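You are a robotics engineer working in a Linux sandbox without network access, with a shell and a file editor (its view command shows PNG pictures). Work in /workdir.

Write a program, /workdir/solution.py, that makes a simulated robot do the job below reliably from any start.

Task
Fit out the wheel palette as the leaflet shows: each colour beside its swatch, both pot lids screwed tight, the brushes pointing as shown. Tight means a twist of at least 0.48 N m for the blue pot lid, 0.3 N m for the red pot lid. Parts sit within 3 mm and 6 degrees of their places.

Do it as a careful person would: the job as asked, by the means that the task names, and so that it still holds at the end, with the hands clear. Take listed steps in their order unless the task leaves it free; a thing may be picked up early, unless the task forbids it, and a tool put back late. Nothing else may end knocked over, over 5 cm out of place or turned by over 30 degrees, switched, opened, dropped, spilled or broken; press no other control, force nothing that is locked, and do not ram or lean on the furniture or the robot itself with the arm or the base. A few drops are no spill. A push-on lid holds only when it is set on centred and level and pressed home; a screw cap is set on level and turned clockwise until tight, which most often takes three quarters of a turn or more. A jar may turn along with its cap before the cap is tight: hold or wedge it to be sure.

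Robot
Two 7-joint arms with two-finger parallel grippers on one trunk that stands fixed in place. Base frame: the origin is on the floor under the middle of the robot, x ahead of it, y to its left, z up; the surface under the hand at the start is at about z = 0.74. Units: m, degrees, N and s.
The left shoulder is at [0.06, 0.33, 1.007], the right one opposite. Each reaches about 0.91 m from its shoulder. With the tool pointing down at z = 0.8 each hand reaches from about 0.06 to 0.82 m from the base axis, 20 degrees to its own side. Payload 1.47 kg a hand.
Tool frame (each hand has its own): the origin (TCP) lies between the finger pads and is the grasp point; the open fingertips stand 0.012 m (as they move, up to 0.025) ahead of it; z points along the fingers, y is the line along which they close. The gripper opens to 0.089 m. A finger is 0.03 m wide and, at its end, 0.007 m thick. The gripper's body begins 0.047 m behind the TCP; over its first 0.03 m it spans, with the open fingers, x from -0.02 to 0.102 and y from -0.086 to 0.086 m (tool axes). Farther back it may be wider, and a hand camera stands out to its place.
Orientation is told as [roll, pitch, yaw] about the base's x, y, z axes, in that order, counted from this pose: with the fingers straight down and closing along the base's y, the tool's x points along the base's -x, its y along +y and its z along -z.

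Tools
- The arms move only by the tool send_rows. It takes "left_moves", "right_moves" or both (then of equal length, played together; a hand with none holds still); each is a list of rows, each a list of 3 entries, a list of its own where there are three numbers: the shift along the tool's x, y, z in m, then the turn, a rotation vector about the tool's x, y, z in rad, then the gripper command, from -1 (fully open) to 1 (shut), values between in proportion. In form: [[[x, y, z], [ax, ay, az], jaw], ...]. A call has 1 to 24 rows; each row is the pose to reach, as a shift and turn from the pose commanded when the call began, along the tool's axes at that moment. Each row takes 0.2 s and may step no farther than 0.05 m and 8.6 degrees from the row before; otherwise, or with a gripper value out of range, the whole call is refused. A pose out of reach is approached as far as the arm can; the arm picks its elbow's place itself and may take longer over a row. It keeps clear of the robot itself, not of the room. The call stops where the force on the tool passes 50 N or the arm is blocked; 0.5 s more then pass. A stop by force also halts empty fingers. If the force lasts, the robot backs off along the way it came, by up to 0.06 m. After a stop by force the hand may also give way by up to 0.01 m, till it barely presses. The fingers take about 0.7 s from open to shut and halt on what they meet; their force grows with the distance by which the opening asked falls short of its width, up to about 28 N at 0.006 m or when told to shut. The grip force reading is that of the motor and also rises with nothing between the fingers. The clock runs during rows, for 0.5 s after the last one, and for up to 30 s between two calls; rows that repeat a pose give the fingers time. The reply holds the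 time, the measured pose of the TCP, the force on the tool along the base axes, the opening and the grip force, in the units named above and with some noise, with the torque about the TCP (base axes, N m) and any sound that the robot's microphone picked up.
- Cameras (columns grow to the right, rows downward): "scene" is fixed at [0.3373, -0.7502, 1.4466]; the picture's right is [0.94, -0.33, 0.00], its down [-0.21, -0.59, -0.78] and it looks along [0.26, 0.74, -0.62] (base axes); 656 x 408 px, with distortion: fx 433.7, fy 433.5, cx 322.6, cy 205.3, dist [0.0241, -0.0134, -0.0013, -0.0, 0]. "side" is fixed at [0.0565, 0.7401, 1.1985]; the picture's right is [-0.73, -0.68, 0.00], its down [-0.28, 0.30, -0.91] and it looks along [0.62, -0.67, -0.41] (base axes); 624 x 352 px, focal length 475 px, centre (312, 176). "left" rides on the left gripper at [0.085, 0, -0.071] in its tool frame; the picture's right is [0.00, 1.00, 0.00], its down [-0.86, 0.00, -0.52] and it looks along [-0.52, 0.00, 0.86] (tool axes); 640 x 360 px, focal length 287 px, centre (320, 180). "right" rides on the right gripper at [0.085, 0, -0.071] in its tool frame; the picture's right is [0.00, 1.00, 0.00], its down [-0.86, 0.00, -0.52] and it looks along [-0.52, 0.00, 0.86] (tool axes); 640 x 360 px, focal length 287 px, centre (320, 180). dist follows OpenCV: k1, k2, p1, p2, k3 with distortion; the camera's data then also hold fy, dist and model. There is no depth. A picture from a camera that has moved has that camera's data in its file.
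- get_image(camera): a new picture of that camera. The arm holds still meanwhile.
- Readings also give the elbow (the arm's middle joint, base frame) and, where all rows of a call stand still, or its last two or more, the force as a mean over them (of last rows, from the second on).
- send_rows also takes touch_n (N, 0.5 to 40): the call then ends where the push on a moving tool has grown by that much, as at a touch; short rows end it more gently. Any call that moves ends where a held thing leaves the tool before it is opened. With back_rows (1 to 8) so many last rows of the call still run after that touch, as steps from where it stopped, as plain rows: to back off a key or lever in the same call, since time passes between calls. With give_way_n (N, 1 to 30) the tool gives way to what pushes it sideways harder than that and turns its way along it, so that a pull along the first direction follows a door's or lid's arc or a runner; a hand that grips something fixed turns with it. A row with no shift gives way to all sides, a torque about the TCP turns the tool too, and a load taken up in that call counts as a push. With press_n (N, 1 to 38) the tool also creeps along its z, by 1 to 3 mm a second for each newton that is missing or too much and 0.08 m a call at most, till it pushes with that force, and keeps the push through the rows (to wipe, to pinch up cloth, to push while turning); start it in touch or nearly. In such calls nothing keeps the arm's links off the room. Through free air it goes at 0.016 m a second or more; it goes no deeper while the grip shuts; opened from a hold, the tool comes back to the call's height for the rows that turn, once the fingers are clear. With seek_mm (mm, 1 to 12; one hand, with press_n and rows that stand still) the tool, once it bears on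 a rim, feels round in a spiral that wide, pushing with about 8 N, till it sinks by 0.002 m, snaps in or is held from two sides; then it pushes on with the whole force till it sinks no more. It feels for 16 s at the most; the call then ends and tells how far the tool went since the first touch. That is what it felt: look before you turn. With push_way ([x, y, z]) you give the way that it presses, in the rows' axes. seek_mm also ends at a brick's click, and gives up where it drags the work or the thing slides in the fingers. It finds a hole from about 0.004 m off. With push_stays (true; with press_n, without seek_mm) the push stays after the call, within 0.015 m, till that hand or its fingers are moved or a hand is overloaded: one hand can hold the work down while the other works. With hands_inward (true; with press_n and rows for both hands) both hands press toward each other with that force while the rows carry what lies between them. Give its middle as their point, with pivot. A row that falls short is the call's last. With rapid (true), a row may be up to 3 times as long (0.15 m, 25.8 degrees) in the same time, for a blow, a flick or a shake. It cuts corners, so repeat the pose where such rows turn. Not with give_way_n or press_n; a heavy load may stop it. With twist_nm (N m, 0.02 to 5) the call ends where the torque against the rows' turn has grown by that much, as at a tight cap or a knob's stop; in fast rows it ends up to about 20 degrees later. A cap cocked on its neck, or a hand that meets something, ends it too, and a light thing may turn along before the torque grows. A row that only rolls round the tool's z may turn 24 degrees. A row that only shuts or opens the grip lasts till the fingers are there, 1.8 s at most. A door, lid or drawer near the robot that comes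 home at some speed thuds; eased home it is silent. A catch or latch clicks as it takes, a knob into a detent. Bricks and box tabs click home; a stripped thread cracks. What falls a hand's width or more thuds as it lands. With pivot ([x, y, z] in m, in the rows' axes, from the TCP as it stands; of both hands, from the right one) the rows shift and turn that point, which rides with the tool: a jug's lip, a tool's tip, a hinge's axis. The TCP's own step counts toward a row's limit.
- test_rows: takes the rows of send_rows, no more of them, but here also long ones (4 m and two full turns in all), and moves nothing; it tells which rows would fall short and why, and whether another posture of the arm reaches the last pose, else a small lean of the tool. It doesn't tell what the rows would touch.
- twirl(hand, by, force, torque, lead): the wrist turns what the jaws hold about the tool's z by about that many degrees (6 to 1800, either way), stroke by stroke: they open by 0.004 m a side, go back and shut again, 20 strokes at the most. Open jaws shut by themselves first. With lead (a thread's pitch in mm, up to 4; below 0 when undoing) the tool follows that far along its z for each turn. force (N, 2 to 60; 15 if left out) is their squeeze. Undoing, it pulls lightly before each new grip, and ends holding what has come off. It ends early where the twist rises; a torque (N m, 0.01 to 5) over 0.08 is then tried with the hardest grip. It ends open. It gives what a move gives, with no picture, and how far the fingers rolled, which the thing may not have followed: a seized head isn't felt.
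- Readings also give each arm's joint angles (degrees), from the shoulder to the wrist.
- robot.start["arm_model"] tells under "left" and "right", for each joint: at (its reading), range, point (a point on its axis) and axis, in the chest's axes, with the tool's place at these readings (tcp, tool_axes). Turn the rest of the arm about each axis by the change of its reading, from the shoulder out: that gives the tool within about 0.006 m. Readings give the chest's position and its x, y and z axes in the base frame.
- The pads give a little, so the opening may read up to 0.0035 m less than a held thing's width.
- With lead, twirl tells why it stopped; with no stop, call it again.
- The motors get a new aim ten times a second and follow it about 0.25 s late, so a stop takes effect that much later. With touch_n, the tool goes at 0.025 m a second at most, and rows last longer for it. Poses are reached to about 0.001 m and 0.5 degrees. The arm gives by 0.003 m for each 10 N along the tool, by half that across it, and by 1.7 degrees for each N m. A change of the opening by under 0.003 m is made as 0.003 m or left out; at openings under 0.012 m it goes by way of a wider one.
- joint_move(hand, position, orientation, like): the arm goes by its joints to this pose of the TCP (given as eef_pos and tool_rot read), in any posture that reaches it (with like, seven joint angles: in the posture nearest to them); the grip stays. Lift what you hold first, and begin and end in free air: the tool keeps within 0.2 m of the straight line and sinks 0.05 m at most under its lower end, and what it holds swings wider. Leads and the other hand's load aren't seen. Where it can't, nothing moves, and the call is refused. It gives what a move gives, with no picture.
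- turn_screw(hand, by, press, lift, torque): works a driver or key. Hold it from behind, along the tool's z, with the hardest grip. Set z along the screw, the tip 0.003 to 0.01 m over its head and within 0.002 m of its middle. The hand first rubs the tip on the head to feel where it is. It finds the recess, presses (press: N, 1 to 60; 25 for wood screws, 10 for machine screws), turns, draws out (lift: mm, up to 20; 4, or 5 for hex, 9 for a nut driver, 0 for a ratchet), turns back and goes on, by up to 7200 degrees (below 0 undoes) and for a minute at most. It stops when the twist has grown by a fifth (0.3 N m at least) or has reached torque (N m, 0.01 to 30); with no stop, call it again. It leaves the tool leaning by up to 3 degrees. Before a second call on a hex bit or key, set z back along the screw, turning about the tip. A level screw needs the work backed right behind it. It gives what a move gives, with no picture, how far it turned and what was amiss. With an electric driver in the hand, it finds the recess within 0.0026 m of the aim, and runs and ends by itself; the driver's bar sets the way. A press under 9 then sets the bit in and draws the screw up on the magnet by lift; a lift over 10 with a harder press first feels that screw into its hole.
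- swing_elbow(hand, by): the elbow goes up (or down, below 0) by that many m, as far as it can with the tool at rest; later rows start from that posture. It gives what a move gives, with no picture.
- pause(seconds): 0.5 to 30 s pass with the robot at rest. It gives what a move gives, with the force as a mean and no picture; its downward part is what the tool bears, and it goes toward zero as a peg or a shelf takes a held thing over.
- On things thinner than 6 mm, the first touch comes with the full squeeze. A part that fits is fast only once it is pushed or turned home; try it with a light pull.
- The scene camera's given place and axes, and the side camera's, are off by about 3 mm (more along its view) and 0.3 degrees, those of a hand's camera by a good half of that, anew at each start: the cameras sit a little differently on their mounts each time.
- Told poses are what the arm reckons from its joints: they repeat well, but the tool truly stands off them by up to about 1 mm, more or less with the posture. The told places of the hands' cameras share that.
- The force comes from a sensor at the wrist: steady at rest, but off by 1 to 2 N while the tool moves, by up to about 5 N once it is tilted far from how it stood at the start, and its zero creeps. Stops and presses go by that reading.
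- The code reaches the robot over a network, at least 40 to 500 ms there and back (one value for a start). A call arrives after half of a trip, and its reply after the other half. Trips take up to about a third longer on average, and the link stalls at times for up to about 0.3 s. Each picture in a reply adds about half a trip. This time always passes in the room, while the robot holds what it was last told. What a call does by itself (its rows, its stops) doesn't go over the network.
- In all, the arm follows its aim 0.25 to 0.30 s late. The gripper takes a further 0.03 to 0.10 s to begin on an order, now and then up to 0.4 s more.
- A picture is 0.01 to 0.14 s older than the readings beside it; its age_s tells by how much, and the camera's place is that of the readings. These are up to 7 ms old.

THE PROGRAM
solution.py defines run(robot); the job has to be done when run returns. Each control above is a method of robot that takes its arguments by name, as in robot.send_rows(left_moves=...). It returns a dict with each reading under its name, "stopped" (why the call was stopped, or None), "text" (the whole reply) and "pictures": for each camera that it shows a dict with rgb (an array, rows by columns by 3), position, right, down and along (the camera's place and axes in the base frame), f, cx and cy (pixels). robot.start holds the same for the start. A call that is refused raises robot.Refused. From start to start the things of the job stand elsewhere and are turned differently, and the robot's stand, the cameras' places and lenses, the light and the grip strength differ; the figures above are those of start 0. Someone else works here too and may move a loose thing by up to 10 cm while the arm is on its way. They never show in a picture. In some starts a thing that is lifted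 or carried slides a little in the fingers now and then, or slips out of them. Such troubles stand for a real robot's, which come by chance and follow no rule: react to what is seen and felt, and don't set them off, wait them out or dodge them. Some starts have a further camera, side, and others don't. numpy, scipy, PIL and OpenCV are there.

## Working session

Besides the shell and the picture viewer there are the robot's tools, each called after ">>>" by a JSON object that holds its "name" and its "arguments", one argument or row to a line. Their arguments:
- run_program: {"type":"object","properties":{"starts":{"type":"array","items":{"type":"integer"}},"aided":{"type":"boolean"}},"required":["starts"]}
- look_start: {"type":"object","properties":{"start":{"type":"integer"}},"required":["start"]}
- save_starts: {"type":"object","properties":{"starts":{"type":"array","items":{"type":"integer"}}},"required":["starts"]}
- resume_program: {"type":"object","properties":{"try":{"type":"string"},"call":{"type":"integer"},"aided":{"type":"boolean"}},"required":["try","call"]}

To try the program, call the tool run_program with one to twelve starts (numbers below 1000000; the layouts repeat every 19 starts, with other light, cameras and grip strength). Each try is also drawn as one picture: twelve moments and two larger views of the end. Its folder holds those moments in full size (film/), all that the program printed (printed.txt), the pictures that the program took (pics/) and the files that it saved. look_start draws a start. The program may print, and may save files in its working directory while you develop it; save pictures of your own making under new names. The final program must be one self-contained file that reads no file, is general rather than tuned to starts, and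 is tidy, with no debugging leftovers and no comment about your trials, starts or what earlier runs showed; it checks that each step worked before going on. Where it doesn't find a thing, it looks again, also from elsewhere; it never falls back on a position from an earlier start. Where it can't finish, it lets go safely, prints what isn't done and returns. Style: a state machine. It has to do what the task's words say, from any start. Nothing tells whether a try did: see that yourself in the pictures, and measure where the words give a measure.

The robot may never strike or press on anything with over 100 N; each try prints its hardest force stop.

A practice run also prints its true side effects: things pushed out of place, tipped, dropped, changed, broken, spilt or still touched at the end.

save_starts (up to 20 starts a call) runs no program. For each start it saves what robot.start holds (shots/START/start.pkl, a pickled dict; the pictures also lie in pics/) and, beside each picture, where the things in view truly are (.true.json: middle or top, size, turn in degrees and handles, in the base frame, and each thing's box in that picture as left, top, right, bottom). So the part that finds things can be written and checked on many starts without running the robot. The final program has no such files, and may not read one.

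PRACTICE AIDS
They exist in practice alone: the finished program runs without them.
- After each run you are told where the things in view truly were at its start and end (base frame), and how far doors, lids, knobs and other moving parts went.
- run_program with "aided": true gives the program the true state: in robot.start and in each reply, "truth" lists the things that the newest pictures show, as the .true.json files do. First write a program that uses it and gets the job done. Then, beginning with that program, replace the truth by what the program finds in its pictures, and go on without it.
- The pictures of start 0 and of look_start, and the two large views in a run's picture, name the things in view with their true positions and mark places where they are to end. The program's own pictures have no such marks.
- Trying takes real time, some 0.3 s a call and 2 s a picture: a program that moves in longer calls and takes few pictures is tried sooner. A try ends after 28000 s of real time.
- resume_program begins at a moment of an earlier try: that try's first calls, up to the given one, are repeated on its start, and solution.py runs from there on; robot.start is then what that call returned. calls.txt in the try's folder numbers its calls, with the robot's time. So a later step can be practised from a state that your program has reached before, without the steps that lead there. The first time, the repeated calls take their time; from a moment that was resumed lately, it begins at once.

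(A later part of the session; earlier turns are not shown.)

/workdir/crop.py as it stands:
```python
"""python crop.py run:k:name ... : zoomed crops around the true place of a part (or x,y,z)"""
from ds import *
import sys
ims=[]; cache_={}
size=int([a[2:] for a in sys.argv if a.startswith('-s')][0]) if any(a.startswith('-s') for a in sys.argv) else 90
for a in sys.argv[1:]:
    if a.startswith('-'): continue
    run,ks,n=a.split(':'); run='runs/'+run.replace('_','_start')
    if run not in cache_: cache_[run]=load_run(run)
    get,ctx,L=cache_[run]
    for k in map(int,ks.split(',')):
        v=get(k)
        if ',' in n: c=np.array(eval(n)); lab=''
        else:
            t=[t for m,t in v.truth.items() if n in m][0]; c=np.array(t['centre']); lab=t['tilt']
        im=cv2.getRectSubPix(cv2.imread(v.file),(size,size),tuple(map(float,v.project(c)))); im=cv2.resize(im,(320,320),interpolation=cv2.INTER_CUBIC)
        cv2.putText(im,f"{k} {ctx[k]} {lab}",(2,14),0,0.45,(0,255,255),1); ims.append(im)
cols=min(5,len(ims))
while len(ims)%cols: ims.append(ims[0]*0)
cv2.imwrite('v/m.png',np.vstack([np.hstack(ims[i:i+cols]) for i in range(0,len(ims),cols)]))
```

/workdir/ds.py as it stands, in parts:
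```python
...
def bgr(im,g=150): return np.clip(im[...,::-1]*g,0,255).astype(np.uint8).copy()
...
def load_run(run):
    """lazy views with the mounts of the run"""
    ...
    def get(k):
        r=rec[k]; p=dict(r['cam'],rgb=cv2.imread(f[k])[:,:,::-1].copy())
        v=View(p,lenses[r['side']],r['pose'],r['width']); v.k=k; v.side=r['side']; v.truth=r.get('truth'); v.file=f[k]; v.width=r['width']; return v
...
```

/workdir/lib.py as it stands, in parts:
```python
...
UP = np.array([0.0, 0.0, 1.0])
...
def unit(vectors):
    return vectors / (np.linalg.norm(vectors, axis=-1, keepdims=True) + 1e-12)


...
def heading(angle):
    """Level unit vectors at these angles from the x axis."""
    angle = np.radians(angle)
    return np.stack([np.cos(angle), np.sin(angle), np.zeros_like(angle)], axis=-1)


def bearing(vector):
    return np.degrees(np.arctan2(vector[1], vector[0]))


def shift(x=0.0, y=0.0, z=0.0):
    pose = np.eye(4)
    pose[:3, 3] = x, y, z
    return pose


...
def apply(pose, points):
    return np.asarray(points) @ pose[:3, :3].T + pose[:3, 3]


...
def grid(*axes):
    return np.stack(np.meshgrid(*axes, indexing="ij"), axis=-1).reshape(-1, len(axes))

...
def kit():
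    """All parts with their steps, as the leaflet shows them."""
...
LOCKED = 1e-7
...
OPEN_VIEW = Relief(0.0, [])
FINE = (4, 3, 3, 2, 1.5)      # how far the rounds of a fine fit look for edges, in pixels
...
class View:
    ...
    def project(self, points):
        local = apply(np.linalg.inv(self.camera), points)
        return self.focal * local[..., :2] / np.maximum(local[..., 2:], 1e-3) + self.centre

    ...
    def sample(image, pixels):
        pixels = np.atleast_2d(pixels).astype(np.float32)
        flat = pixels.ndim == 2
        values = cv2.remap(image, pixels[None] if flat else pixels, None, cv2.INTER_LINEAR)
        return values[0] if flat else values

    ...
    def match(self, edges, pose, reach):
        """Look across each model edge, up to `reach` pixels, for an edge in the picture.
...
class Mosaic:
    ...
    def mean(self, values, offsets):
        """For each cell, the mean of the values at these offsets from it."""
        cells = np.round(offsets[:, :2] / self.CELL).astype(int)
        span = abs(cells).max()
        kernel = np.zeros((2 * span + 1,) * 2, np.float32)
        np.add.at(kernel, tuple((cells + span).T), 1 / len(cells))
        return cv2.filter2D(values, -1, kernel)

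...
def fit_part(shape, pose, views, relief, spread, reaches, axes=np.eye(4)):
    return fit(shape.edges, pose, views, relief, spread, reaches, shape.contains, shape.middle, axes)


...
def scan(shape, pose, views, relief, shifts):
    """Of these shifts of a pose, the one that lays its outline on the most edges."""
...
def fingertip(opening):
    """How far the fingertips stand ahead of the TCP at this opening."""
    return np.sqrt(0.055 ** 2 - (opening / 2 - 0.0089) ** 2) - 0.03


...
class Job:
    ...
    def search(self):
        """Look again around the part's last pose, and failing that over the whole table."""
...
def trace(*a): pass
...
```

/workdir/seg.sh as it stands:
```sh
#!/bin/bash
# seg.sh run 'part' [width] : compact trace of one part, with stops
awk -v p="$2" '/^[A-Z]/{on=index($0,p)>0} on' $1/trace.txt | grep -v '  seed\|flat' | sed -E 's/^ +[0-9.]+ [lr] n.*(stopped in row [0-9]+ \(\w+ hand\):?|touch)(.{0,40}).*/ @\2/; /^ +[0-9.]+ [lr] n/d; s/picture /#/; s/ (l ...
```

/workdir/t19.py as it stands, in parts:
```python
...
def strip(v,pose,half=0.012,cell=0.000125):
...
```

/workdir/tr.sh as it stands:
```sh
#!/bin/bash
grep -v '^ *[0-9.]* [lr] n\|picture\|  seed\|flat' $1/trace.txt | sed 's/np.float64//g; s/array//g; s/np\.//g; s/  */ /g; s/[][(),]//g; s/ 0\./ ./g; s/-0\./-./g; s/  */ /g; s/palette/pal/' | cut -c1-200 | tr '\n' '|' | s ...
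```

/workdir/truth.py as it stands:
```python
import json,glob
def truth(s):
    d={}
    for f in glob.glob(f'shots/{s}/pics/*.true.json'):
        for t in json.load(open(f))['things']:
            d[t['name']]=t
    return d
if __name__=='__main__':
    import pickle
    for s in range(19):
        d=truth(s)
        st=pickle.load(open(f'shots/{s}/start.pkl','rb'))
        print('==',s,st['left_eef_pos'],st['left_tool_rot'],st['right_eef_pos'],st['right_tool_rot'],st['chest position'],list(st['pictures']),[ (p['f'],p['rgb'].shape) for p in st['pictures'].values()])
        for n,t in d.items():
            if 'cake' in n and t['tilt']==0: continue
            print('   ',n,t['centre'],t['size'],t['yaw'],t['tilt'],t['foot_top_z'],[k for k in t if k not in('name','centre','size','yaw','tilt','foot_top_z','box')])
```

>>> {"name": "run_program", "arguments": {
  "starts": [0,2,11,23,44],
  "aided": true
}}

```text
start 0: the program ran to its end; ended at 1964 s after 974 calls; force stops 0; side effects: none; picture: runs/020_start0/film.png
truly, at the start (base frame, m): wheel palette middle [0.623, 0.0, 0.765], turned -90.0 degrees; green colour cake middle [0.464, 0.387, 0.756], turned -77.0 degrees; pink colour cake middle [0.385, 0.199, 0.748], turned -1.0 degrees; black colour cake middle [0.465, 0.301, 0.756], turned -41.0 degrees; yellow colour cake middle [0.582, 0.39, 0.756], turned -34.0 degrees; blue colour cake middle [0.578, 0.284, 0.756], turned -94.0 degrees; brown colour cake middle [0.572, 0.199, 0.756], turned 35.0 degrees; red colour cake middle [0.759, 0.277, 0.756], turned 159.0 degrees; grey colour cake middle [0.633, 0.289, 0.756], turned 90.0 degrees; teal colour cake middle [0.65, 0.336, 0.756], turned -114.0 degrees; orange colour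 cake middle [0.687, 0.401, 0.754], turned 148.0 degrees; beige colour cake middle [0.686, 0.249, 0.756], turned 62.0 degrees; purple colour cake middle [0.739, 0.404, 0.753], turned 170.0 degrees; mixing cup middle [0.693, -0.394, 0.759], turned 113.0 degrees; masking tape roll middle [0.457, -0.121, 0.757], turned -173.0 degrees; blue water pot middle [0.728, -0.213, 0.77], turned -90.0 degrees
truly, at the end (base frame, m): wheel palette middle [0.623, 0.0, 0.765], turned -90.0 degrees; green colour cake middle [0.464, 0.387, 0.756], turned -77.0 degrees; pink colour cake middle [0.623, -0.025, 0.77], turned -92.0 degrees; black colour cake middle [0.465, 0.301, 0.756], turned -41.0 degrees; yellow colour cake middle [0.582, 0.39, 0.756], turned -34.0 degrees; blue colour cake middle [0.578, 0.284, 0.756], turned -94.0 degrees; brown colour cake middle [0.572, 0.199, 0.756], turned 35.0 degrees; red colour cake middle [0.759, 0.277, 0.756], turned 159.0 degrees; grey colour cake middle [0.633, 0.289, 0.756], turned 90.0 degrees; teal colour cake middle [0.54, 0.058, 0.77], turned 55.0 degrees; orange colour cake middle [0.687, 0.403, 0.753], turned 149.0 degrees; beige colour cake middle [0.686, 0.249, 0.756], turned 62.0 degrees; purple colour cake middle [0.739, 0.405, 0.753], turned 169.0 degrees; mixing cup middle [0.623, 0.058, 0.773], turned 177.0 degrees; masking tape roll middle [0.457, -0.121, 0.757], turned -173.0 degrees; blue water pot middle [0.695, -0.078, 0.784], turned -91.0 degrees
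Not done: red cake, orange cake, yellow cake, green cake, blue cake, purple cake, black cake, grey cake, brown cake, beige cake, tape roll, red brush, black brush

start 2: the program ran to its end; ended at 1426 s after 714 calls; force stops 0; side effects: none; picture: runs/020_start2/film.png
truly, at the start (base frame, m): wheel palette middle [0.62, -0.197, 0.765], turned -90.0 degrees; green colour cake middle [0.459, 0.03, 0.756], turned 30.0 degrees; pink colour cake middle [0.514, 0.115, 0.756], turned 129.0 degrees; black colour cake middle [0.478, -0.051, 0.756], turned -17.0 degrees; yellow colour cake middle [0.576, 0.189, 0.756], turned -123.0 degrees; blue colour cake middle [0.745, 0.091, 0.756], turned -81.0 degrees; brown colour cake middle [0.678, 0.109, 0.756], turned 56.0 degrees; red colour cake middle [0.58, 0.074, 0.756], turned -6.0 degrees; grey colour cake middle [0.651, 0.177, 0.756], turned 103.0 degrees; teal colour cake middle [0.649, 0.042, 0.756], turned 84.0 degrees; orange colour cake middle [0.765, 0.154, 0.753], turned -14.0 degrees; beige colour cake middle [0.706, 0.171, 0.756], turned -134.0 degrees; purple colour cake middle [0.698, 0.026, 0.756], turned 90.0 degrees; mixing cup middle [0.727, -0.557, 0.759], turned 90.0 degrees; masking tape roll middle [0.437, -0.392, 0.756], turned -125.0 degrees; blue water pot middle [0.726, -0.41, 0.77], turned -90.0 degrees
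truly, at the end (base frame, m): wheel palette middle [0.62, -0.197, 0.765], turned -90.0 degrees; green colour cake middle [0.459, 0.03, 0.756], turned 30.0 degrees; pink colour cake middle [0.621, -0.222, 0.77], turned 26.0 degrees; black colour cake middle [0.691, -0.097, 0.77], turned -12.0 degrees; yellow colour cake middle [0.576, 0.189, 0.756], turned -123.0 degrees; blue colour cake middle [0.745, 0.091, 0.756], turned -81.0 degrees; brown colour cake middle [0.678, 0.109, 0.756], turned 56.0 degrees; red colour cake middle [0.58, 0.074, 0.756], turned -6.0 degrees; grey colour cake middle [0.651, 0.177, 0.756], turned 103.0 degrees; teal colour cake middle [0.649, 0.042, 0.756], turned 84.0 degrees; orange colour cake middle [0.766, 0.154, 0.753], turned -13.0 degrees; beige colour cake middle [0.706, 0.171, 0.756], turned -134.0 degrees; purple colour cake middle [0.698, 0.026, 0.756], turned 90.0 degrees; mixing cup middle [0.62, -0.139, 0.773], turned -25.0 degrees; masking tape roll middle [0.436, -0.392, 0.756], turned -125.0 degrees; blue water pot middle [0.693, -0.275, 0.784], turned -91.0 degrees
Not done: red cake, orange cake, yellow cake, green cake, teal cake, blue cake, purple cake, grey cake, brown cake, beige cake, tape roll, red brush, black brush

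start 11: the program ran to its end; ended at 1728 s after 921 calls; force stops 0; side effects: none; picture: runs/020_start11/film.png
truly, at the start (base frame, m): wheel palette middle [0.673, 0.0, 0.765], turned -90.0 degrees; green colour cake middle [0.485, 0.38, 0.753], turned -31.0 degrees; pink colour cake middle [0.431, 0.207, 0.748], turned 138.0 degrees; black colour cake middle [0.565, 0.248, 0.756], turned 161.0 degrees; yellow colour cake middle [0.806, 0.261, 0.756], turned 175.0 degrees; blue colour cake middle [0.613, 0.289, 0.756], turned 90.0 degrees; brown colour cake middle [0.62, 0.242, 0.756], turned 171.0 degrees; red colour cake middle [0.696, 0.389, 0.756], turned -176.0 degrees; grey colour cake middle [0.696, 0.274, 0.756], turned 88.0 degrees; teal colour cake middle [0.754, 0.281, 0.756], turned -118.0 degrees; orange colour cake middle [0.734, 0.222, 0.756], turned 134.0 degrees; beige colour cake middle [0.821, 0.404, 0.752], turned 49.0 degrees; purple colour cake middle [0.628, 0.357, 0.756], turned 96.0 degrees; mixing cup middle [0.771, -0.387, 0.759], turned 122.0 degrees; masking tape roll middle [0.617, -0.455, 0.749], turned 125.0 degrees; blue water pot middle [0.778, -0.213, 0.77], turned -90.0 degrees
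truly, at the end (base frame, m): wheel palette middle [0.673, 0.0, 0.765], turned -90.0 degrees; green colour cake middle [0.484, 0.381, 0.753], turned -32.0 degrees; pink colour cake middle [0.431, 0.207, 0.748], turned 138.0 degrees; black colour cake middle [0.565, 0.248, 0.756], turned 161.0 degrees; yellow colour cake middle [0.756, 0.058, 0.77], turned 159.0 degrees; blue colour cake middle [0.613, 0.289, 0.756], turned 90.0 degrees; brown colour cake middle [0.62, 0.242, 0.756], turned 171.0 degrees; red colour cake middle [0.696, 0.389, 0.756], turned -176.0 degrees; grey colour cake middle [0.696, 0.274, 0.756], turned 88.0 degrees; teal colour cake middle [0.754, 0.281, 0.756], turned -118.0 degrees; orange colour cake middle [0.734, 0.222, 0.756], turned 134.0 degrees; beige colour cake middle [0.632, 0.13, 0.77], turned 148.0 degrees; purple colour cake middle [0.628, 0.357, 0.756], turned 96.0 degrees; mixing cup middle [0.43, -0.05, 0.767], turned 39.0 degrees; masking tape roll middle [0.617, -0.455, 0.749], turned 125.0 degrees; blue water pot middle [0.745, -0.078, 0.784], turned -91.0 degrees
Not done: pink cake, red cake, orange cake, green cake, teal cake, blue cake, purple cake, black cake, grey cake, brown cake, mixing cup, red lid, tape roll, red brush, black brush

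start 23: the program ran to its end; ended at 1562 s after 842 calls; force stops 0; side effects: none; picture: runs/020_start23/film.png
truly, at the start (base frame, m): wheel palette middle [0.623, -0.2, 0.765], turned -90.0 degrees; green colour cake middle [0.544, 0.158, 0.756], turned -111.0 degrees; pink colour cake middle [0.468, -0.019, 0.756], turned 24.0 degrees; black colour cake middle [0.359, 0.171, 0.748], turned 122.0 degrees; yellow colour cake middle [0.667, 0.096, 0.756], turned -130.0 degrees; blue colour cake middle [0.563, 0.089, 0.756], turned 90.0 degrees; brown colour cake middle [0.563, 0.023, 0.756], turned 90.0 degrees; red colour cake middle [0.685, 0.204, 0.753], turned 136.0 degrees; grey colour cake middle [0.755, 0.201, 0.754], turned 130.0 degrees; teal colour cake middle [0.659, 0.038, 0.756], turned -2.0 degrees; orange colour cake middle [0.619, 0.167, 0.756], turned -40.0 degrees; beige colour cake middle [0.726, 0.103, 0.756], turned 118.0 degrees; purple colour cake middle [0.742, 0.026, 0.756], turned 131.0 degrees; mixing cup middle [0.728, -0.56, 0.759], turned 90.0 degrees; masking tape roll middle [0.613, -0.578, 0.757], turned 133.0 degrees; blue water pot middle [0.728, -0.413, 0.77], turned -90.0 degrees
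truly, at the end (base frame, m): wheel palette middle [0.623, -0.2, 0.765], turned -90.0 degrees; green colour cake middle [0.544, 0.158, 0.756], turned -111.0 degrees; pink colour cake middle [0.624, -0.224, 0.77], turned 87.0 degrees; black colour cake middle [0.359, 0.171, 0.748], turned 122.0 degrees; yellow colour cake middle [0.667, 0.096, 0.756], turned -130.0 degrees; blue colour cake middle [0.551, -0.183, 0.77], turned 47.0 degrees; brown colour cake middle [0.563, 0.023, 0.756], turned 90.0 degrees; red colour cake middle [0.685, 0.206, 0.753], turned 135.0 degrees; grey colour cake middle [0.755, 0.203, 0.753], turned 128.0 degrees; teal colour cake middle [0.659, 0.038, 0.756], turned -2.0 degrees; orange colour cake middle [0.619, 0.167, 0.756], turned -40.0 degrees; beige colour cake middle [0.726, 0.103, 0.756], turned 118.0 degrees; purple colour cake middle [0.742, 0.026, 0.756], turned 131.0 degrees; mixing cup middle [0.624, -0.142, 0.773], turned -22.0 degrees; masking tape roll middle [0.613, -0.578, 0.757], turned 133.0 degrees; blue water pot middle [0.696, -0.278, 0.784], turned -91.0 degrees
Not done: red cake, orange cake, yellow cake, green cake, teal cake, purple cake, black cake, grey cake, brown cake, beige cake, tape roll, red brush, black brush

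start 44: the program ran to its end; ended at 2259 s after 1107 calls; force stops 0; side effects: none; picture: runs/020_start44/film.png
truly, at the start (base frame, m): wheel palette middle [0.626, 0.008, 0.765], turned -90.0 degrees; green colour cake middle [0.448, 0.258, 0.756], turned -5.0 degrees; pink colour cake middle [0.512, 0.347, 0.756], turned -120.0 degrees; black colour cake middle [0.454, 0.165, 0.756], turned -167.0 degrees; yellow colour cake middle [0.752, 0.39, 0.756], turned -20.0 degrees; blue colour cake middle [0.59, 0.282, 0.756], turned 8.0 degrees; brown colour cake middle [0.567, 0.231, 0.756], turned 90.0 degrees; red colour cake middle [0.695, 0.302, 0.756], turned 92.0 degrees; grey colour cake middle [0.636, 0.308, 0.756], turned 89.0 degrees; teal colour cake middle [0.665, 0.245, 0.756], turned 132.0 degrees; orange colour cake middle [0.697, 0.39, 0.756], turned -103.0 degrees; beige colour cake middle [0.592, 0.357, 0.756], turned 179.0 degrees; purple colour cake middle [0.726, 0.245, 0.756], turned 91.0 degrees; mixing cup middle [0.729, -0.352, 0.759], turned 90.0 degrees; masking tape roll middle [0.43, -0.161, 0.754], turned -30.0 degrees; blue water pot middle [0.73, -0.205, 0.77], turned -90.0 degrees
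truly, at the end (base frame, m): wheel palette middle [0.625, 0.008, 0.765], turned -90.0 degrees; green colour cake middle [0.448, 0.258, 0.756], turned -5.0 degrees; pink colour cake middle [0.512, 0.347, 0.756], turned -120.0 degrees; black colour cake middle [0.453, 0.165, 0.756], turned -167.0 degrees; yellow colour cake middle [0.752, 0.39, 0.756], turned -20.0 degrees; blue colour cake middle [0.59, 0.282, 0.756], turned 8.0 degrees; brown colour cake middle [0.626, 0.149, 0.77], turned -45.0 degrees; red colour cake middle [0.695, 0.302, 0.756], turned 92.0 degrees; grey colour cake middle [0.668, 0.138, 0.77], turned 49.0 degrees; teal colour cake middle [0.665, 0.245, 0.756], turned 132.0 degrees; orange colour cake middle [0.697, 0.39, 0.756], turned -103.0 degrees; beige colour cake middle [0.592, 0.357, 0.756], turned 179.0 degrees; purple colour cake middle [0.726, 0.245, 0.756], turned 91.0 degrees; mixing cup middle [0.394, 0.028, 0.766], turned 46.0 degrees; masking tape roll middle [0.43, -0.161, 0.754], turned -30.0 degrees; blue water pot middle [0.697, -0.07, 0.784], turned -90.0 degrees
Not done: pink cake, red cake, orange cake, yellow cake, green cake, teal cake, blue cake, purple cake, black cake, beige cake, mixing cup, blue lid, tape roll, red brush, black brush
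```

```bash
cd /workdir && cat > fl.py <<'E'
"""per part: plans (arm, final, cost, tilts), found tilts, recess readings and gaps"""
import sys,re,glob
for run in sorted(glob.glob(f'runs/{sys.argv[1]}*')):
    out={};part=None
    for l in open(run+'/trace.txt'):
        if l[:1].isupper():
            s,_,part=re.sub(r' \d+ \d+$','',l.strip()).partition(' ')
            if s in('LOST','DROP','SET_ASIDE'): out.setdefault(part,[]).append(s[:5])
            continue
        e=None
        m=re.match(r'\s+plan (\w)\w+ (\d) (\S+) \[(\d+), (\d+)\]',l)
        if m: e=f"{'P' if m[2]=='1' else 'v'}{m[4]}/{m[5]}"
        m=re.match(r'\s+recess (\S+) (\S+)',l)
        if m: e=f"<{m[1]}|{m[2]}>"
        m=re.match(r'\s+gap (\S+)',l)
        if m and abs(float(m[1]))>1.5: e='g'+m[1]
        m=re.match(r'\s+found (\w+ \w+) (None|.*\]\), (\d+), (?:np.float64\()?([\d.]+))',l)
        if m and m[1]==part: e='S-' if m[2]=='None' else f"S{m[3]}°"
        m=re.match(r'\s+TRUTH.* t (\d+) (\d+)',l)
        if m and s=='APPROACH': e=f"[{m[2]}]"
        m=re.match(r'\s+stroke (\S+) (\S+)',l)
        if m and float(m[2])>0: e=f'T{m[1]}:{m[2]}'
        if e and part: out.setdefault(part,[]).append(e)
    print(run)
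    for p,e in out.items():
        if len(e)>3 or 'pot' in p: print('  ',p,' '.join(e))
E
python fl.py 020
```

```text
runs/020_start0
   pink cake [0] v35/55 S90° [90] v40/13 S0° P0/0 <0.02|0.17> SET_A v35/55 S91° [90] v46/8 S0° [0] P0/0 <0.35|0.09>
   teal cake [0] v35/55 S90° [90] v45/8 S0° [180] P0/0 <0.11|0.17> SET_A [180] v40/50 S91° [90] v50/3 S0° [0] P0/0 <0.05|0.14> SET_A [0] v40/50 S89° [90] v46/8 S0° [180] P0/0 <0.07|0.1> SET_A [180] v40/50 S90° [90] v45/8 S0° [0] P0/0 <0.16|0.08>
   mixing cup [0] v35/55 S90° [90] v55/6 S42° S0° [180] P0/0 <0.1|0.17> SET_A [180] v35/55 S89° [90] v54/6 S0° [0] P0/0 <0.56|0.14>
   blue pot [0] P0/0 <None|0.0> g8.0
   red pot P0/0 <None|0.0>
   blue lid v35/55 S91° S90° v55/10 S0° P0/0 <1.29|0.17> SET_A v35/55 S89° v52/5 S0° P0/0 <0.03|0.73> T533:0.64
   red lid v35/55 S89° S57° S89° v55/10 S0° P0/0 <1.48|0.17> SET_A S0° v35/55 S93° v54/10 S0° P0/0 <0.32|0.82> g4.3 g3.9 g4.2 T540:0.44
runs/020_start11
   yellow cake [0] v35/55 S90° [90] v45/8 S0° [180] P15/15 <0.04|0.17> SET_A [180] v35/55 S90° [90] v50/3 S0° [0] P15/15 <0.34|0.11>
   beige cake [20] v21/50 S91° [90] v14/43 S0° [180] P0/0 <0.08|0.17> SET_A [180] v40/50 S90° [90] v56/2 S0° [0] P0/0 <0.76|0.12> g3.8
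   mixing cup [0] v35/55 SET_A S50° S43° S- S- S-
   blue pot [0] P10/10 <None|0.0> g7.3
   red pot P10/10 <None|0.0>
   blue lid v35/55 S0° v35/55 S0° v35/55 S0° v35/55 S0° v35/55 S0° v35/55 S0° v35/55 S0° v35/55 S91° v48/0 S0° P10/10 <1.29|0.17> SET_A v35/55 S90° v55/10 S0° P10/10 <0.18|0.73> T534:0.62
   red lid v35/55 S91° v47/0 S0° P0/0 <1.12|0.17> SET_A S0° v35/55 S93° v55/10 S0° P0/0 <1.38|0.64> SET_A S0° v35/55 S0° v35/55 S0° v35/55 S0° v35/55 S0° v35/55 S0° v35/55 S0° v35/55 S0°
runs/020_start2
   pink cake [0] v40/50 g-1.7 S90° [90] v40/13 g-2.4 S0° [180] P0/0 <0.05|0.17> SET_A v35/55 S90° [90] v40/13 S0° [0] P0/0 <0.77|0.11>
   black cake [0] v40/50 S89° [90] v41/13 g-1.8 S0° [180] P0/0 <0.09|0.17> SET_A [180] v35/55 S91° [90] v46/8 S0° [0] P0/0 <0.45|0.13>
   mixing cup [0] v35/55 SET_A S95° S91° [90] v55/6 S0° [0] P0/0 <0.18|0.17>
   blue pot [0] P0/0 <None|0.0> g7.9
   red pot P5/5 <None|0.0>
   blue lid v35/55 S- S88° v53/10 S0° P0/0 <0.07|0.17> T535:0.61
   red lid v35/55 S91° v51/5 S0° P5/5 <1.48|0.17> SET_A v35/55 g1.8 S93° v33/20 S0° P5/5 <0.11|0.83> T536:0.43
runs/020_start23
   pink cake [0] v40/50 S90° [90] v50/3 S0° S0° [180] P0/0 <0.1|0.17> SET_A [180] v40/50 S27° S90° [90] v45/8 S0° [0] P0/0 <0.35|0.14>
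   blue cake [0] v35/55 SET_A S89° [90] v41/13 g-2.2 S0° [180] P0/0 <0.1|0.17> SET_A [180] v35/55 S90° [90] v45/8 S0° [0] P0/0 <0.36|0.14>
   mixing cup [0] v35/55 SET_A S- S90° [90] v55/6 S0° [0] P0/0 <0.26|0.17>
   blue pot [0] P0/0 <None|0.0> g8.9 g8.7 g8.9 g9.0 g8.7 g8.7 g8.8 <None|0.0> g8.8 g8.8 g8.7 g8.9 g8.9 g8.8 g8.8 SET_A [0] P0/0 <None|0.0>
   red pot P5/5 <None|0.0>
   blue lid v35/55 LOST S0° P0/0 <1.15|0.17> SET_A v35/55 g1.6 S93° v39/10 S0° P0/0 <0.04|0.66> T533:0.64
   red lid v35/55 S89° v51/5 S0° P0/0 <1.19|0.17> SET_A v35/55 g1.8 S90° v38/10 S0° P0/0 <0.05|0.68> T535:0.42
runs/020_start44
   grey cake [0] v35/55 S90° [90] v46/8 S0° [180] P0/0 <0.09|0.17> SET_A [180] v40/50 S93° [90] v54/3 S0° [0] P0/0 <0.54|0.13>
   brown cake [0] v35/55 S90° [90] v45/8 S0° [180] P0/0 <0.02|0.17> SET_A [180] v35/55 S90° [90] v50/3 S0° [0] P0/0 S0° [0] P0/0 <0.66|0.09>
   mixing cup [0] v35/55 S- S- S- S-
   blue pot [0] P5/5 <None|0.0>
   red pot P0/0 <None|0.0> g6.8 g6.7 g6.9 g6.5 g11.1 <None|0.0> g4.7 g4.5 g4.5 g4.5 g4.1 g4.0 g4.0 SET_A g51.2 g51.2 g50.9 SET_A g55.1 g52.6 SET_A g52.4 g51.9 SET_A P0/0 <None|0.0>
   blue lid v35/55 S92° S92° S92° v52/5 S0° P10/10 <0.35|0.17> SET_A v35/55 S90° v51/5 S0° P10/10 <0.65|0.26> SET_A v35/55 S91° v47/0 S0° P10/10 <0.13|0.45> g3.8 g4.1 g3.9 g4.1 g4.0 g3.9 g4.1 SET_A P0/0 <0.9|0.0> g4.2 g4.1 g4.1 g3.9 g4.0 g4.1 g3.9 <0.89|0.0> g4.2 g4.0 g4.0 g3.8 g4.1 g4.1 g4.0 SET_A
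   red lid v35/55 S91° v51/5 S0° P5/5 <0.38|0.17> SET_A S0° v35/55 S89° v51/5 S0° P0/0 <0.05|0.27> g3.6 g3.2 T538:0.44
```

```bash
cd /workdir && ./seg.sh runs/020_start23 'blue pot' 900 | sed 's/ @ the force on the tool changed by as muc|//g'; ./seg.sh runs/020_start44 'red pot' 700 | sed 's/ @ the force on the tool changed by as muc|//g'
```

```text
APPROACH| #100| sight .77 -.4 .3 .5| TRUTH .5 -.2 .7 t 0 0 yaw 89.9 .0| plan right 1 .0 0 0
ALIGN| #101| held .66 .4 .4 -. -. .2 .7 .7 .4 -.2 -.4 -.1| TRUTH .9 -.2 .6 t 0 0 yaw .2 .0| recess None .0| pal .76 . .1 -.02
SEAT| gap 8.9 -.4 . .2| rim -.7 .2 2.8 -20. -19. -4.| gap 8.7 .3 1. .2| rim -.4 .1 2.9 -34. -22. -4.| gap 8.9 -.5 -.2 .2| rim -.8 . 2.3 -10. -20. -4.| gap 9.0 -.8 .5 -.3| rim -1. .1 3.2 -2. -15. -.| gap 8.7 -.8 1.7 -.3| rim -.5 . 2.9 -22. -13. -4.| gap 8.7 -1.5 .3 -.3| rim -.9 -.1 3. -1. -3. -.| gap 8.8 -1.9 -. -.3| rim -.6 -.3 2.9 -18. 13. -2.
ALIGN| #102| held .65 -.9 -. -. . 4. .77 -. .1 -.7 -.3 5. | TRUTH .3 .3 .2 t 0 0 yaw 4.2 6.0| recess None .0| pal .76 .1 .2 -.0
SEAT| gap 8.8 -.6 .3 -.3| rim -.5 1.1 2.4 17. -22. 14.| gap 8.8 -. -.6 .2| rim -.1 .4 2.5 13. -30. 5.| gap 8.7 -.8 -. .1| rim -2.2 . 3.2 . 11. .| gap 8.9 -.4 -.9 .1| rim -.3 . 3.1 -35. -6. -3.| gap 8.9 -1. -.8 .1| rim -.6 -.4 2.9 -16. 26. .| gap 8.8 -1.3 .5 .1| rim -.3 .3 2.3 1. -26. 4.| gap 8.8 -1.2 1.5 .7| rim -.8 -.2 3. 8. -3. 2.
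SET_ASIDE
ALIGN| #103| held .64 .8 .1 -. -.5 1.7 .74 1.4 .1 -.8 -.1 1.7| TRUTH .3 -.5 .6 t 0 0 yaw 1.7 2.0
SEAT| gap .8 -.6 .6 .2
APPROACH| #104| sight .78 .1 .6 .8| TRUTH .6 .2 .7 t 0 0 yaw .5 1.0| plan right 1 .1 0 0
ALIGN| #105| held .62 -.6 .1 -. -. . .75 .4 .1 -.7 -.4 .2| TRUTH .5 -.1 .9 t 0 0 yaw 89.8 .0| recess None .0| pal .76 -.4 . -.01
SEAT| gap .3 .2 .3 -.1
CHECK| #106| pal .79 . -.1 -.02| sight .72 .5 -.3 .7| TRUTH -.2 -.4 .7 t 0 0 yaw .8 .0
APPROACH| #120| sight .77 -. -.2 .8| plan right 1 .1 0 0
ALIGN| #121| held .6 1.4 .3 . . .7 .71 .7 .3 1. -.4 .5| recess None .0| pal .86 .1 -.1 .06
SEAT| gap 6.8 -.6 .4 -.1| rim . .8 2.6 -15. 8. -2.| gap 6.7 . .8 .1| rim -.1 .2 .1 -40. -48. 56.| gap 6.9 1. -.1 .1| rim -.6 -.3 3.2 -20. -26. -6.| gap 6.5 .9 . .2| rim 1.6 -.8 .7 -20. -26. 16.| gap 11.1 -.6 -.3 .1
ALIGN| #122| held .55 -1.1 . -. .9 4. .59 1.5 -.2 -3.7 6.6 3.2| recess None .0| pal .86 .2 -.1 .03
SEAT| gap 4.7 .1 .5 .1| rim -1.6 -.5 3. 20. -19. 8.| gap 4.5 -.1 .4 .1| rim -.3 .5 2.9 6. -19. 4.| gap 4.5 .1 -.4 .2| rim -.6 .3 2.6 21. -13. 6.| gap 4.5 -.8 -.5 -.2| rim -.5 -.8 2.6 29. -28. -3.| gap 4.1 -.5 -.6 -.6| rim .1 . 2.8 -2. -27. .| gap 4.0 -.8 -.8 .5| rim -1. -.2 2.8 30. -19. 9.| gap 4.0 -1.2 -.3 .6| rim -1.5 -.6 3.3 21. -19. 6.
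SET_ASIDE
ALIGN| #123| held .49 -.1 .3 -. 1.7 -. .7 1.7 .1 -3.7 .6 .4
SEAT| gap 51.2 -.6 .5 . 
ALIGN| #124| held .52 .6 -.3 . 1.4 .2 .61 .9 -.5 -1.4 -1.1 .5
SEAT| gap 51.2 .1 .3 -. 
ALIGN| #125| held .51 .3 .1 -. 2.5 -.1 .61 .5 -.1 -1.2 -. .2
SEAT| gap 50.9 .4 .2 -.2
SET_ASIDE
ALIGN| #126| held .55 -.4 .2 -. -.9 -.4 .65 .3 .1 -.8 -.4 -.2
SEAT| gap 55.1 -.7 . .1
ALIGN| #127| held .58 .6 -.3 -. -.9 .1 .68 1.4 -.2 -.8 -.6 . 
SEAT| gap 52.6 .1 -.4 -.2
SET_ASIDE
ALIGN| #128| held .42 .5 -.2 -. -.7 -.3 .61 1.4 -.3 -1.4 .1 -.2
SEAT| gap 52.4 -.9 .2 -.2
ALIGN| #129| held .49 .6 . -. -1. -.2 .59 1.3 . -1. -.5 -.1
SEAT| gap 51.9 .2 . . 
SET_ASIDE
ALIGN| #130| held .51 .3 -.1 -. -1.8 .1 .57 .9 -.1 -.8 -1.5 .3
SEAT| gap 1.5 -.5 -.3 -.2
APPROACH| #131| sight .71 .3 1.8 1.4| plan left 1 .0 0 0
ALIGN| #132| held .66 .3 . -. -. -.2 .73 .8 .1 -.7 .1 -.2| recess None .0| pal .74 -.5 .3 -.08
SEAT| gap -.0 .1 -.2 .1
CHECK| #133| pal .81 -.3 .7 -.16| sight .7 -. -1. .9
```

```bash
cd /workdir && export OMP_NUM_THREADS=1 OPENBLAS_NUM_THREADS=1 && cat ds.py && ./seg.sh runs/020_start44 'mixing cup' 250 | head -12;  ./seg.sh runs/020_start11 'mixing cup' 250 | head -14; for s in 0 2 11 23 44; do echo $s; awk '/^[A-Z]/{p=$0} /picture/{k=$2} /recess/{if (p !~ /pot|cake/) printf "%s #%s %s; ", p, k, $2}' runs/020_start$s/trace.txt | sed 's/ALIGN//g'; echo; done
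```

```text
import pickle,glob,cv2,numpy as np
from lib import *
from truth import truth
np.set_printoptions(precision=4,suppress=True,linewidth=200)
RUNS={int(r.split('start')[1]):r for r in glob.glob('runs/01[01]_start*')}
def views_of(run,idx=None,lenses=None):
    rec=pickle.load(open(run+'/views.pkl','rb'))
    f=sorted([x for x in glob.glob(run+'/pics/*.png') if '/000_' not in x],key=lambda x:int(x.split('/')[-1].split('_')[0]))
    lenses=lenses or {'left':Lens(),'right':Lens()}
    out=[]
    for k in (range(len(rec)) if idx is None else idx):
        r=rec[k]; p=dict(r['cam'],rgb=cv2.imread(f[k])[:,:,::-1].copy())
        v=View(p,lenses[r['side']],r['pose'],r['width']); v.k=k; v.side=r['side']; out.append(v)
    return out
def bgr(im,g=150): return np.clip(im[...,::-1]*g,0,255).astype(np.uint8).copy()
def yaw(p): return np.degrees(np.arctan2(p[1,0],p[0,0]))
def overlay(v,shape,pose,relief,size=110,zoom=3,g=170):
    c=v.project(apply(pose,shape.middle))
    im=cv2.getRectSubPix(bgr(v.image,g),(size,size),tuple(map(float,c))); im=cv2.resize(im,None,fx=zoom,fy=zoom,interpolation=cv2.INTER_CUBIC)
    e=v.outline(shape.edges,pose,relief,shape.contains)
    for q in v.project(apply(pose,e[:,:3])):
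        q=(q-c+(size-1)/2+0.5)*zoom-0.5; cv2.circle(im,tuple(np.round(q*8).astype(int)),8,(0,255,0),-1,cv2.LINE_AA,3)
    return im
def setup(s):
    pal,mat,ls=pickle.load(open(f'v/cal{s}.pkl','rb'))
    V=views_of(RUNS[s],lenses=dict(left=ls[0],right=ls[1])); W=World(); W.palette=pal; W.mat=mat
    return V,W,truth(s),{p.name:p for p in W.parts}
import re
def load_run(run):
    """lazy views with the mounts of the run"""
    rec=pickle.load(open(run+'/views.pkl','rb'))
    f=sorted([x for x in glob.glob(run+'/pics/*.png') if '/000_' not in x],key=lambda x:int(x.split('/')[-1].split('_')[0]))
    lenses={'left':Lens(),'right':Lens()}
    for r in rec: lenses[r['side']].mount=r['mount']
    def get(k):
        r=rec[k]; p=dict(r['cam'],rgb=cv2.imread(f[k])[:,:,::-1].copy())
        v=View(p,lenses[r['side']],r['pose'],r['width']); v.k=k; v.side=r['side']; v.truth=r.get('truth'); v.file=f[k]; v.width=r['width']; return v
    for side in lenses:
        get([k for k,r in enumerate(rec) if r['side']==side][0])
    ctx={}; st=''
    for l in open(run+'/trace.txt'):
        if l[:1].isupper(): st=l.strip()
        m=re.match(r'\s+picture (\d+)',l)
        if m: ctx[int(m.group(1))]=st
    return get,ctx,lenses
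APPROACH| #70| sight .48 . -.5 1.2| TRUTH . -.1 . t 180 0| plan right 0 13.8 35 55
ALIGN| #71| held .51 .2 .2 . -.9 . .48 -.8 .1 -11.8 . .| TRUTH -.2 -.2 -.9 t 91 90
SEAT| @ the force on the tool changed by as muc| gap .1 -.1 .3 -. 
SEARCH| #72| #73| #74| pal .8 .1 -.1 -.1| found None| #75| #76| #77| #78| #79| #80| #81| #82| #83| #84| #85| #86| #87| #88| pal .84 -.1 .3 .11| found None
SEARCH| #89| #90| #91| #92| #93| #94| #95| #96| #97| #98| #99| #100| #101| #102| pal .82 .1 .1 .02| found None
SEARCH| #103| #104| #105| #106| #107| #108| #109| #110| #111| #112| #113| #114| #115| #116| pal .84 -.1 . .0| found None
APPROACH| #65| sight .52 -.6 -.1 1.1| TRUTH -.2 .2 . t 180 0| plan right 0 13.8 35 55
ALIGN| #66| held .52 .4 -.2 . -1.3 . .53 .8 -.1 -1.7 .3 . | TRUTH .7 -.5 -.3 t 91 90
SET_ASIDE| @ the force on the tool changed by as muc
SEARCH| #67| #68| #69| found .6102 -.1641 .7809 50 .51 0
APPROACH| #70| sight .07 -1. -.1 .9
SEARCH| #71| #72| #73| pal .87 -.4 -.4 .06| found .7762 -.0569 .783 43 .72 0
APPROACH| #74| sight .03 .2 -.3 .8
SEARCH| #75| #76| #77| pal .82 .4 -.4 -.01| found None| #78| #79| #80| #81| #82| #83| #84| #85| #86| #87| #88| #89| #90| #91| pal .85 -.1 .6 -.01| found None
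SEARCH| #92| #93| #94| #95| #96| #97| #98| #99| #100| #101| #102| #103| #104| #105| pal .85 .1 -.1 -.02| found None
0
 mixing cup #104 0.1;  mixing cup #116 0.56;  blue lid #139 1.29;  red lid #169 1.48;  blue lid #175 0.03;  red lid #189 0.32; 
2
 mixing cup #80 0.18;  blue lid #113 0.07;  red lid #127 1.48;  red lid #139 0.11; 
11
 red lid #147 1.12;  blue lid #177 1.29;  red lid #189 1.38;  blue lid #211 0.18; 
23
 mixing cup #98 0.26;  blue lid #115 1.15;  blue lid #127 0.04;  red lid #141 1.19;  red lid #153 0.05; 
44
 blue lid #153 0.35;  red lid #170 0.38;  blue lid #191 0.65;  blue lid #203 0.13;  red lid #206 0.05;  blue lid #210 0.9;  blue lid #211 0.89; 
```

```bash
cd /workdir && export OMP_NUM_THREADS=1 OPENBLAS_NUM_THREADS=1 && cat > held.py <<'E'
"""python held.py run:k,k ... : crops between the fingers"""
from ds import *
import sys
ims=[]
for a in sys.argv[1:]:
    run,ks=a.split(':'); get,ctx,L=load_run('runs/'+run.replace('_','_start'))
    for k in map(int,ks.split(',')):
        v=get(k); c=v.project(apply(v.tool,(0,0,0.015)))
        im=cv2.resize(cv2.getRectSubPix(bgr(v.image,170),(200,200),tuple(map(float,c))),(250,250),interpolation=cv2.INTER_AREA)
        cv2.putText(im,f"{run} {k}",(2,14),0,0.45,(0,255,255),1); ims.append(im)
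cols=min(5,len(ims))
while len(ims)%cols: ims.append(ims[0]*0)
cv2.imwrite('v/m.png',np.vstack([np.hstack(ims[i:i+cols]) for i in range(0,len(ims),cols)]))
E
python held.py 020_44:153,191,203,210,170 020_0:104,116,139,189 020_11:189 && cp v/m.png v/m1.png && python crop.py 020_44:72,73,74:cup 020_11:67,68:cup -s130
```

```text
(no output)
```

View /workdir/v/m1.png

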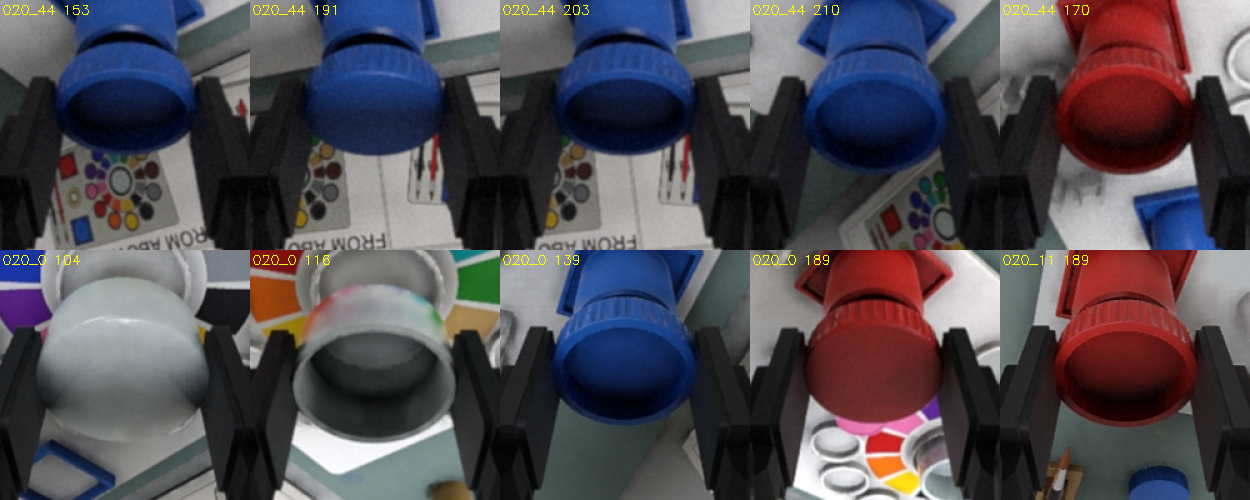

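View /workdir/v/m.png

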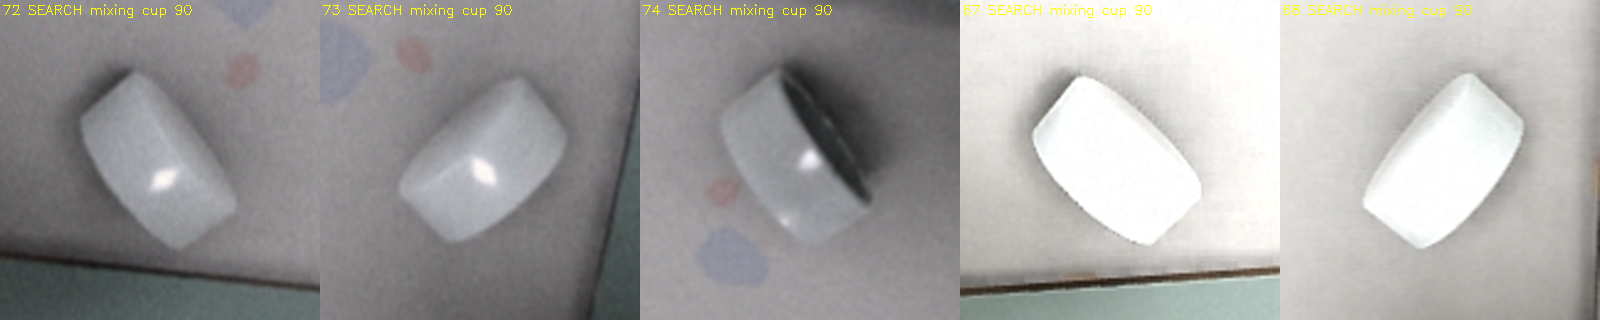

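```bash
cd /workdir && export OMP_NUM_THREADS=1 OPENBLAS_NUM_THREADS=1 && cat > t31.py <<'E'
from ds import *
def stat(part,pose,view,wall):
    shape=part.shape; top=UP*shape.z[-1]; eye=apply(np.linalg.inv(pose),view.eye)-top
    inward=wall+np.arange(0.0035,-0.0006,-0.0002)
    points=top+(shape.radius-inward)[:,None,None]*heading(bearing(-eye)+np.arange(-35,36,5))
    tones=np.log(view.sample(view.image,view.project(apply(pose,points)))@unit(np.square(part.colour))+0.02).mean(axis=1)
    face=inward>wall+0.0014
    return float(abs(tones-np.polyval(np.polyfit(inward[face],tones[face],1),inward))[~face].max())
flipped={'020_start0':(104,139,169),'020_start2':(127,),'020_start11':(147,177,189),'020_start23':(115,141),'020_start44':(153,170,203,210,211)}
R={}
for run in sorted(glob.glob('runs/020*')+glob.glob('runs/019*')):
    get,ctx,L=load_run(run); P={p.name:p for p in kit()}; k=None
    for l in open(run+'/trace.txt'):
        m=re.match(r'\s+picture (\d+)',l)
        if m: k=int(m[1])
        m=re.match(r'\s+recess ([\d.]+)',l)
        if m and re.search('lid|cup',ctx[k]):
            p=P[ctx[k].split(' ',1)[1]]; v=get(k); s=p.shape
            tip=apply(v.tool,(0,0,fingertip(s.grip_width)))
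            e=shift(*tip-UP*s.grips[0]); sh=grid(np.arange(-8,9)/1e3,np.arange(-8,9)/1e3,[0.0])
            e=scan(s,e,[v],OPEN_VIEW,sh); pose,q=fit_part(s,e,[v],OPEN_VIEW,(.002,.002,.002,LOCKED,LOCKED,LOCKED),FINE)
            R.setdefault((p.name.split()[1],k in flipped.get(run[5:],())),[]).append([stat(p,pose,v,w) for w in(.0015,.0024,.0028,.0032)])
for key,x in R.items():
    x=np.array(x); print(key,len(x))
    for c in x.T: print('    ',np.round(np.sort(c)[[0,1,2,len(c)//2,-3,-2,-1]] if len(c)>6 else np.sort(c),2))
E
python t31.py
```

```text
('cup', False) 10
     [0.07 0.08 0.09 0.18 0.29 0.34 0.34]
     [0.21 0.26 0.28 0.43 0.61 0.75 0.81]
     [0.21 0.25 0.28 0.46 0.53 0.66 0.78]
     [0.2  0.21 0.23 0.43 0.47 0.55 0.61]
('lid', False) 25
     [0.02 0.03 0.04 0.08 0.33 0.67 0.78]
     [0.01 0.01 0.02 0.03 0.16 0.22 0.62]
     [0.01 0.01 0.01 0.03 0.09 0.13 0.35]
     [0.01 0.01 0.01 0.03 0.08 0.09 0.21]
('cup', True) 1
     [0.02]
     [0.]
     [0.]
     [0.01]
('lid', True) 13
     [0.15 0.31 0.38 1.18 1.38 1.42 1.69]
     [0.12 0.18 0.19 0.33 0.59 0.62 0.77]
     [0.08 0.18 0.27 0.49 0.77 0.9  0.91]
     [0.15 0.21 0.43 0.72 0.95 0.97 1.  ]
```

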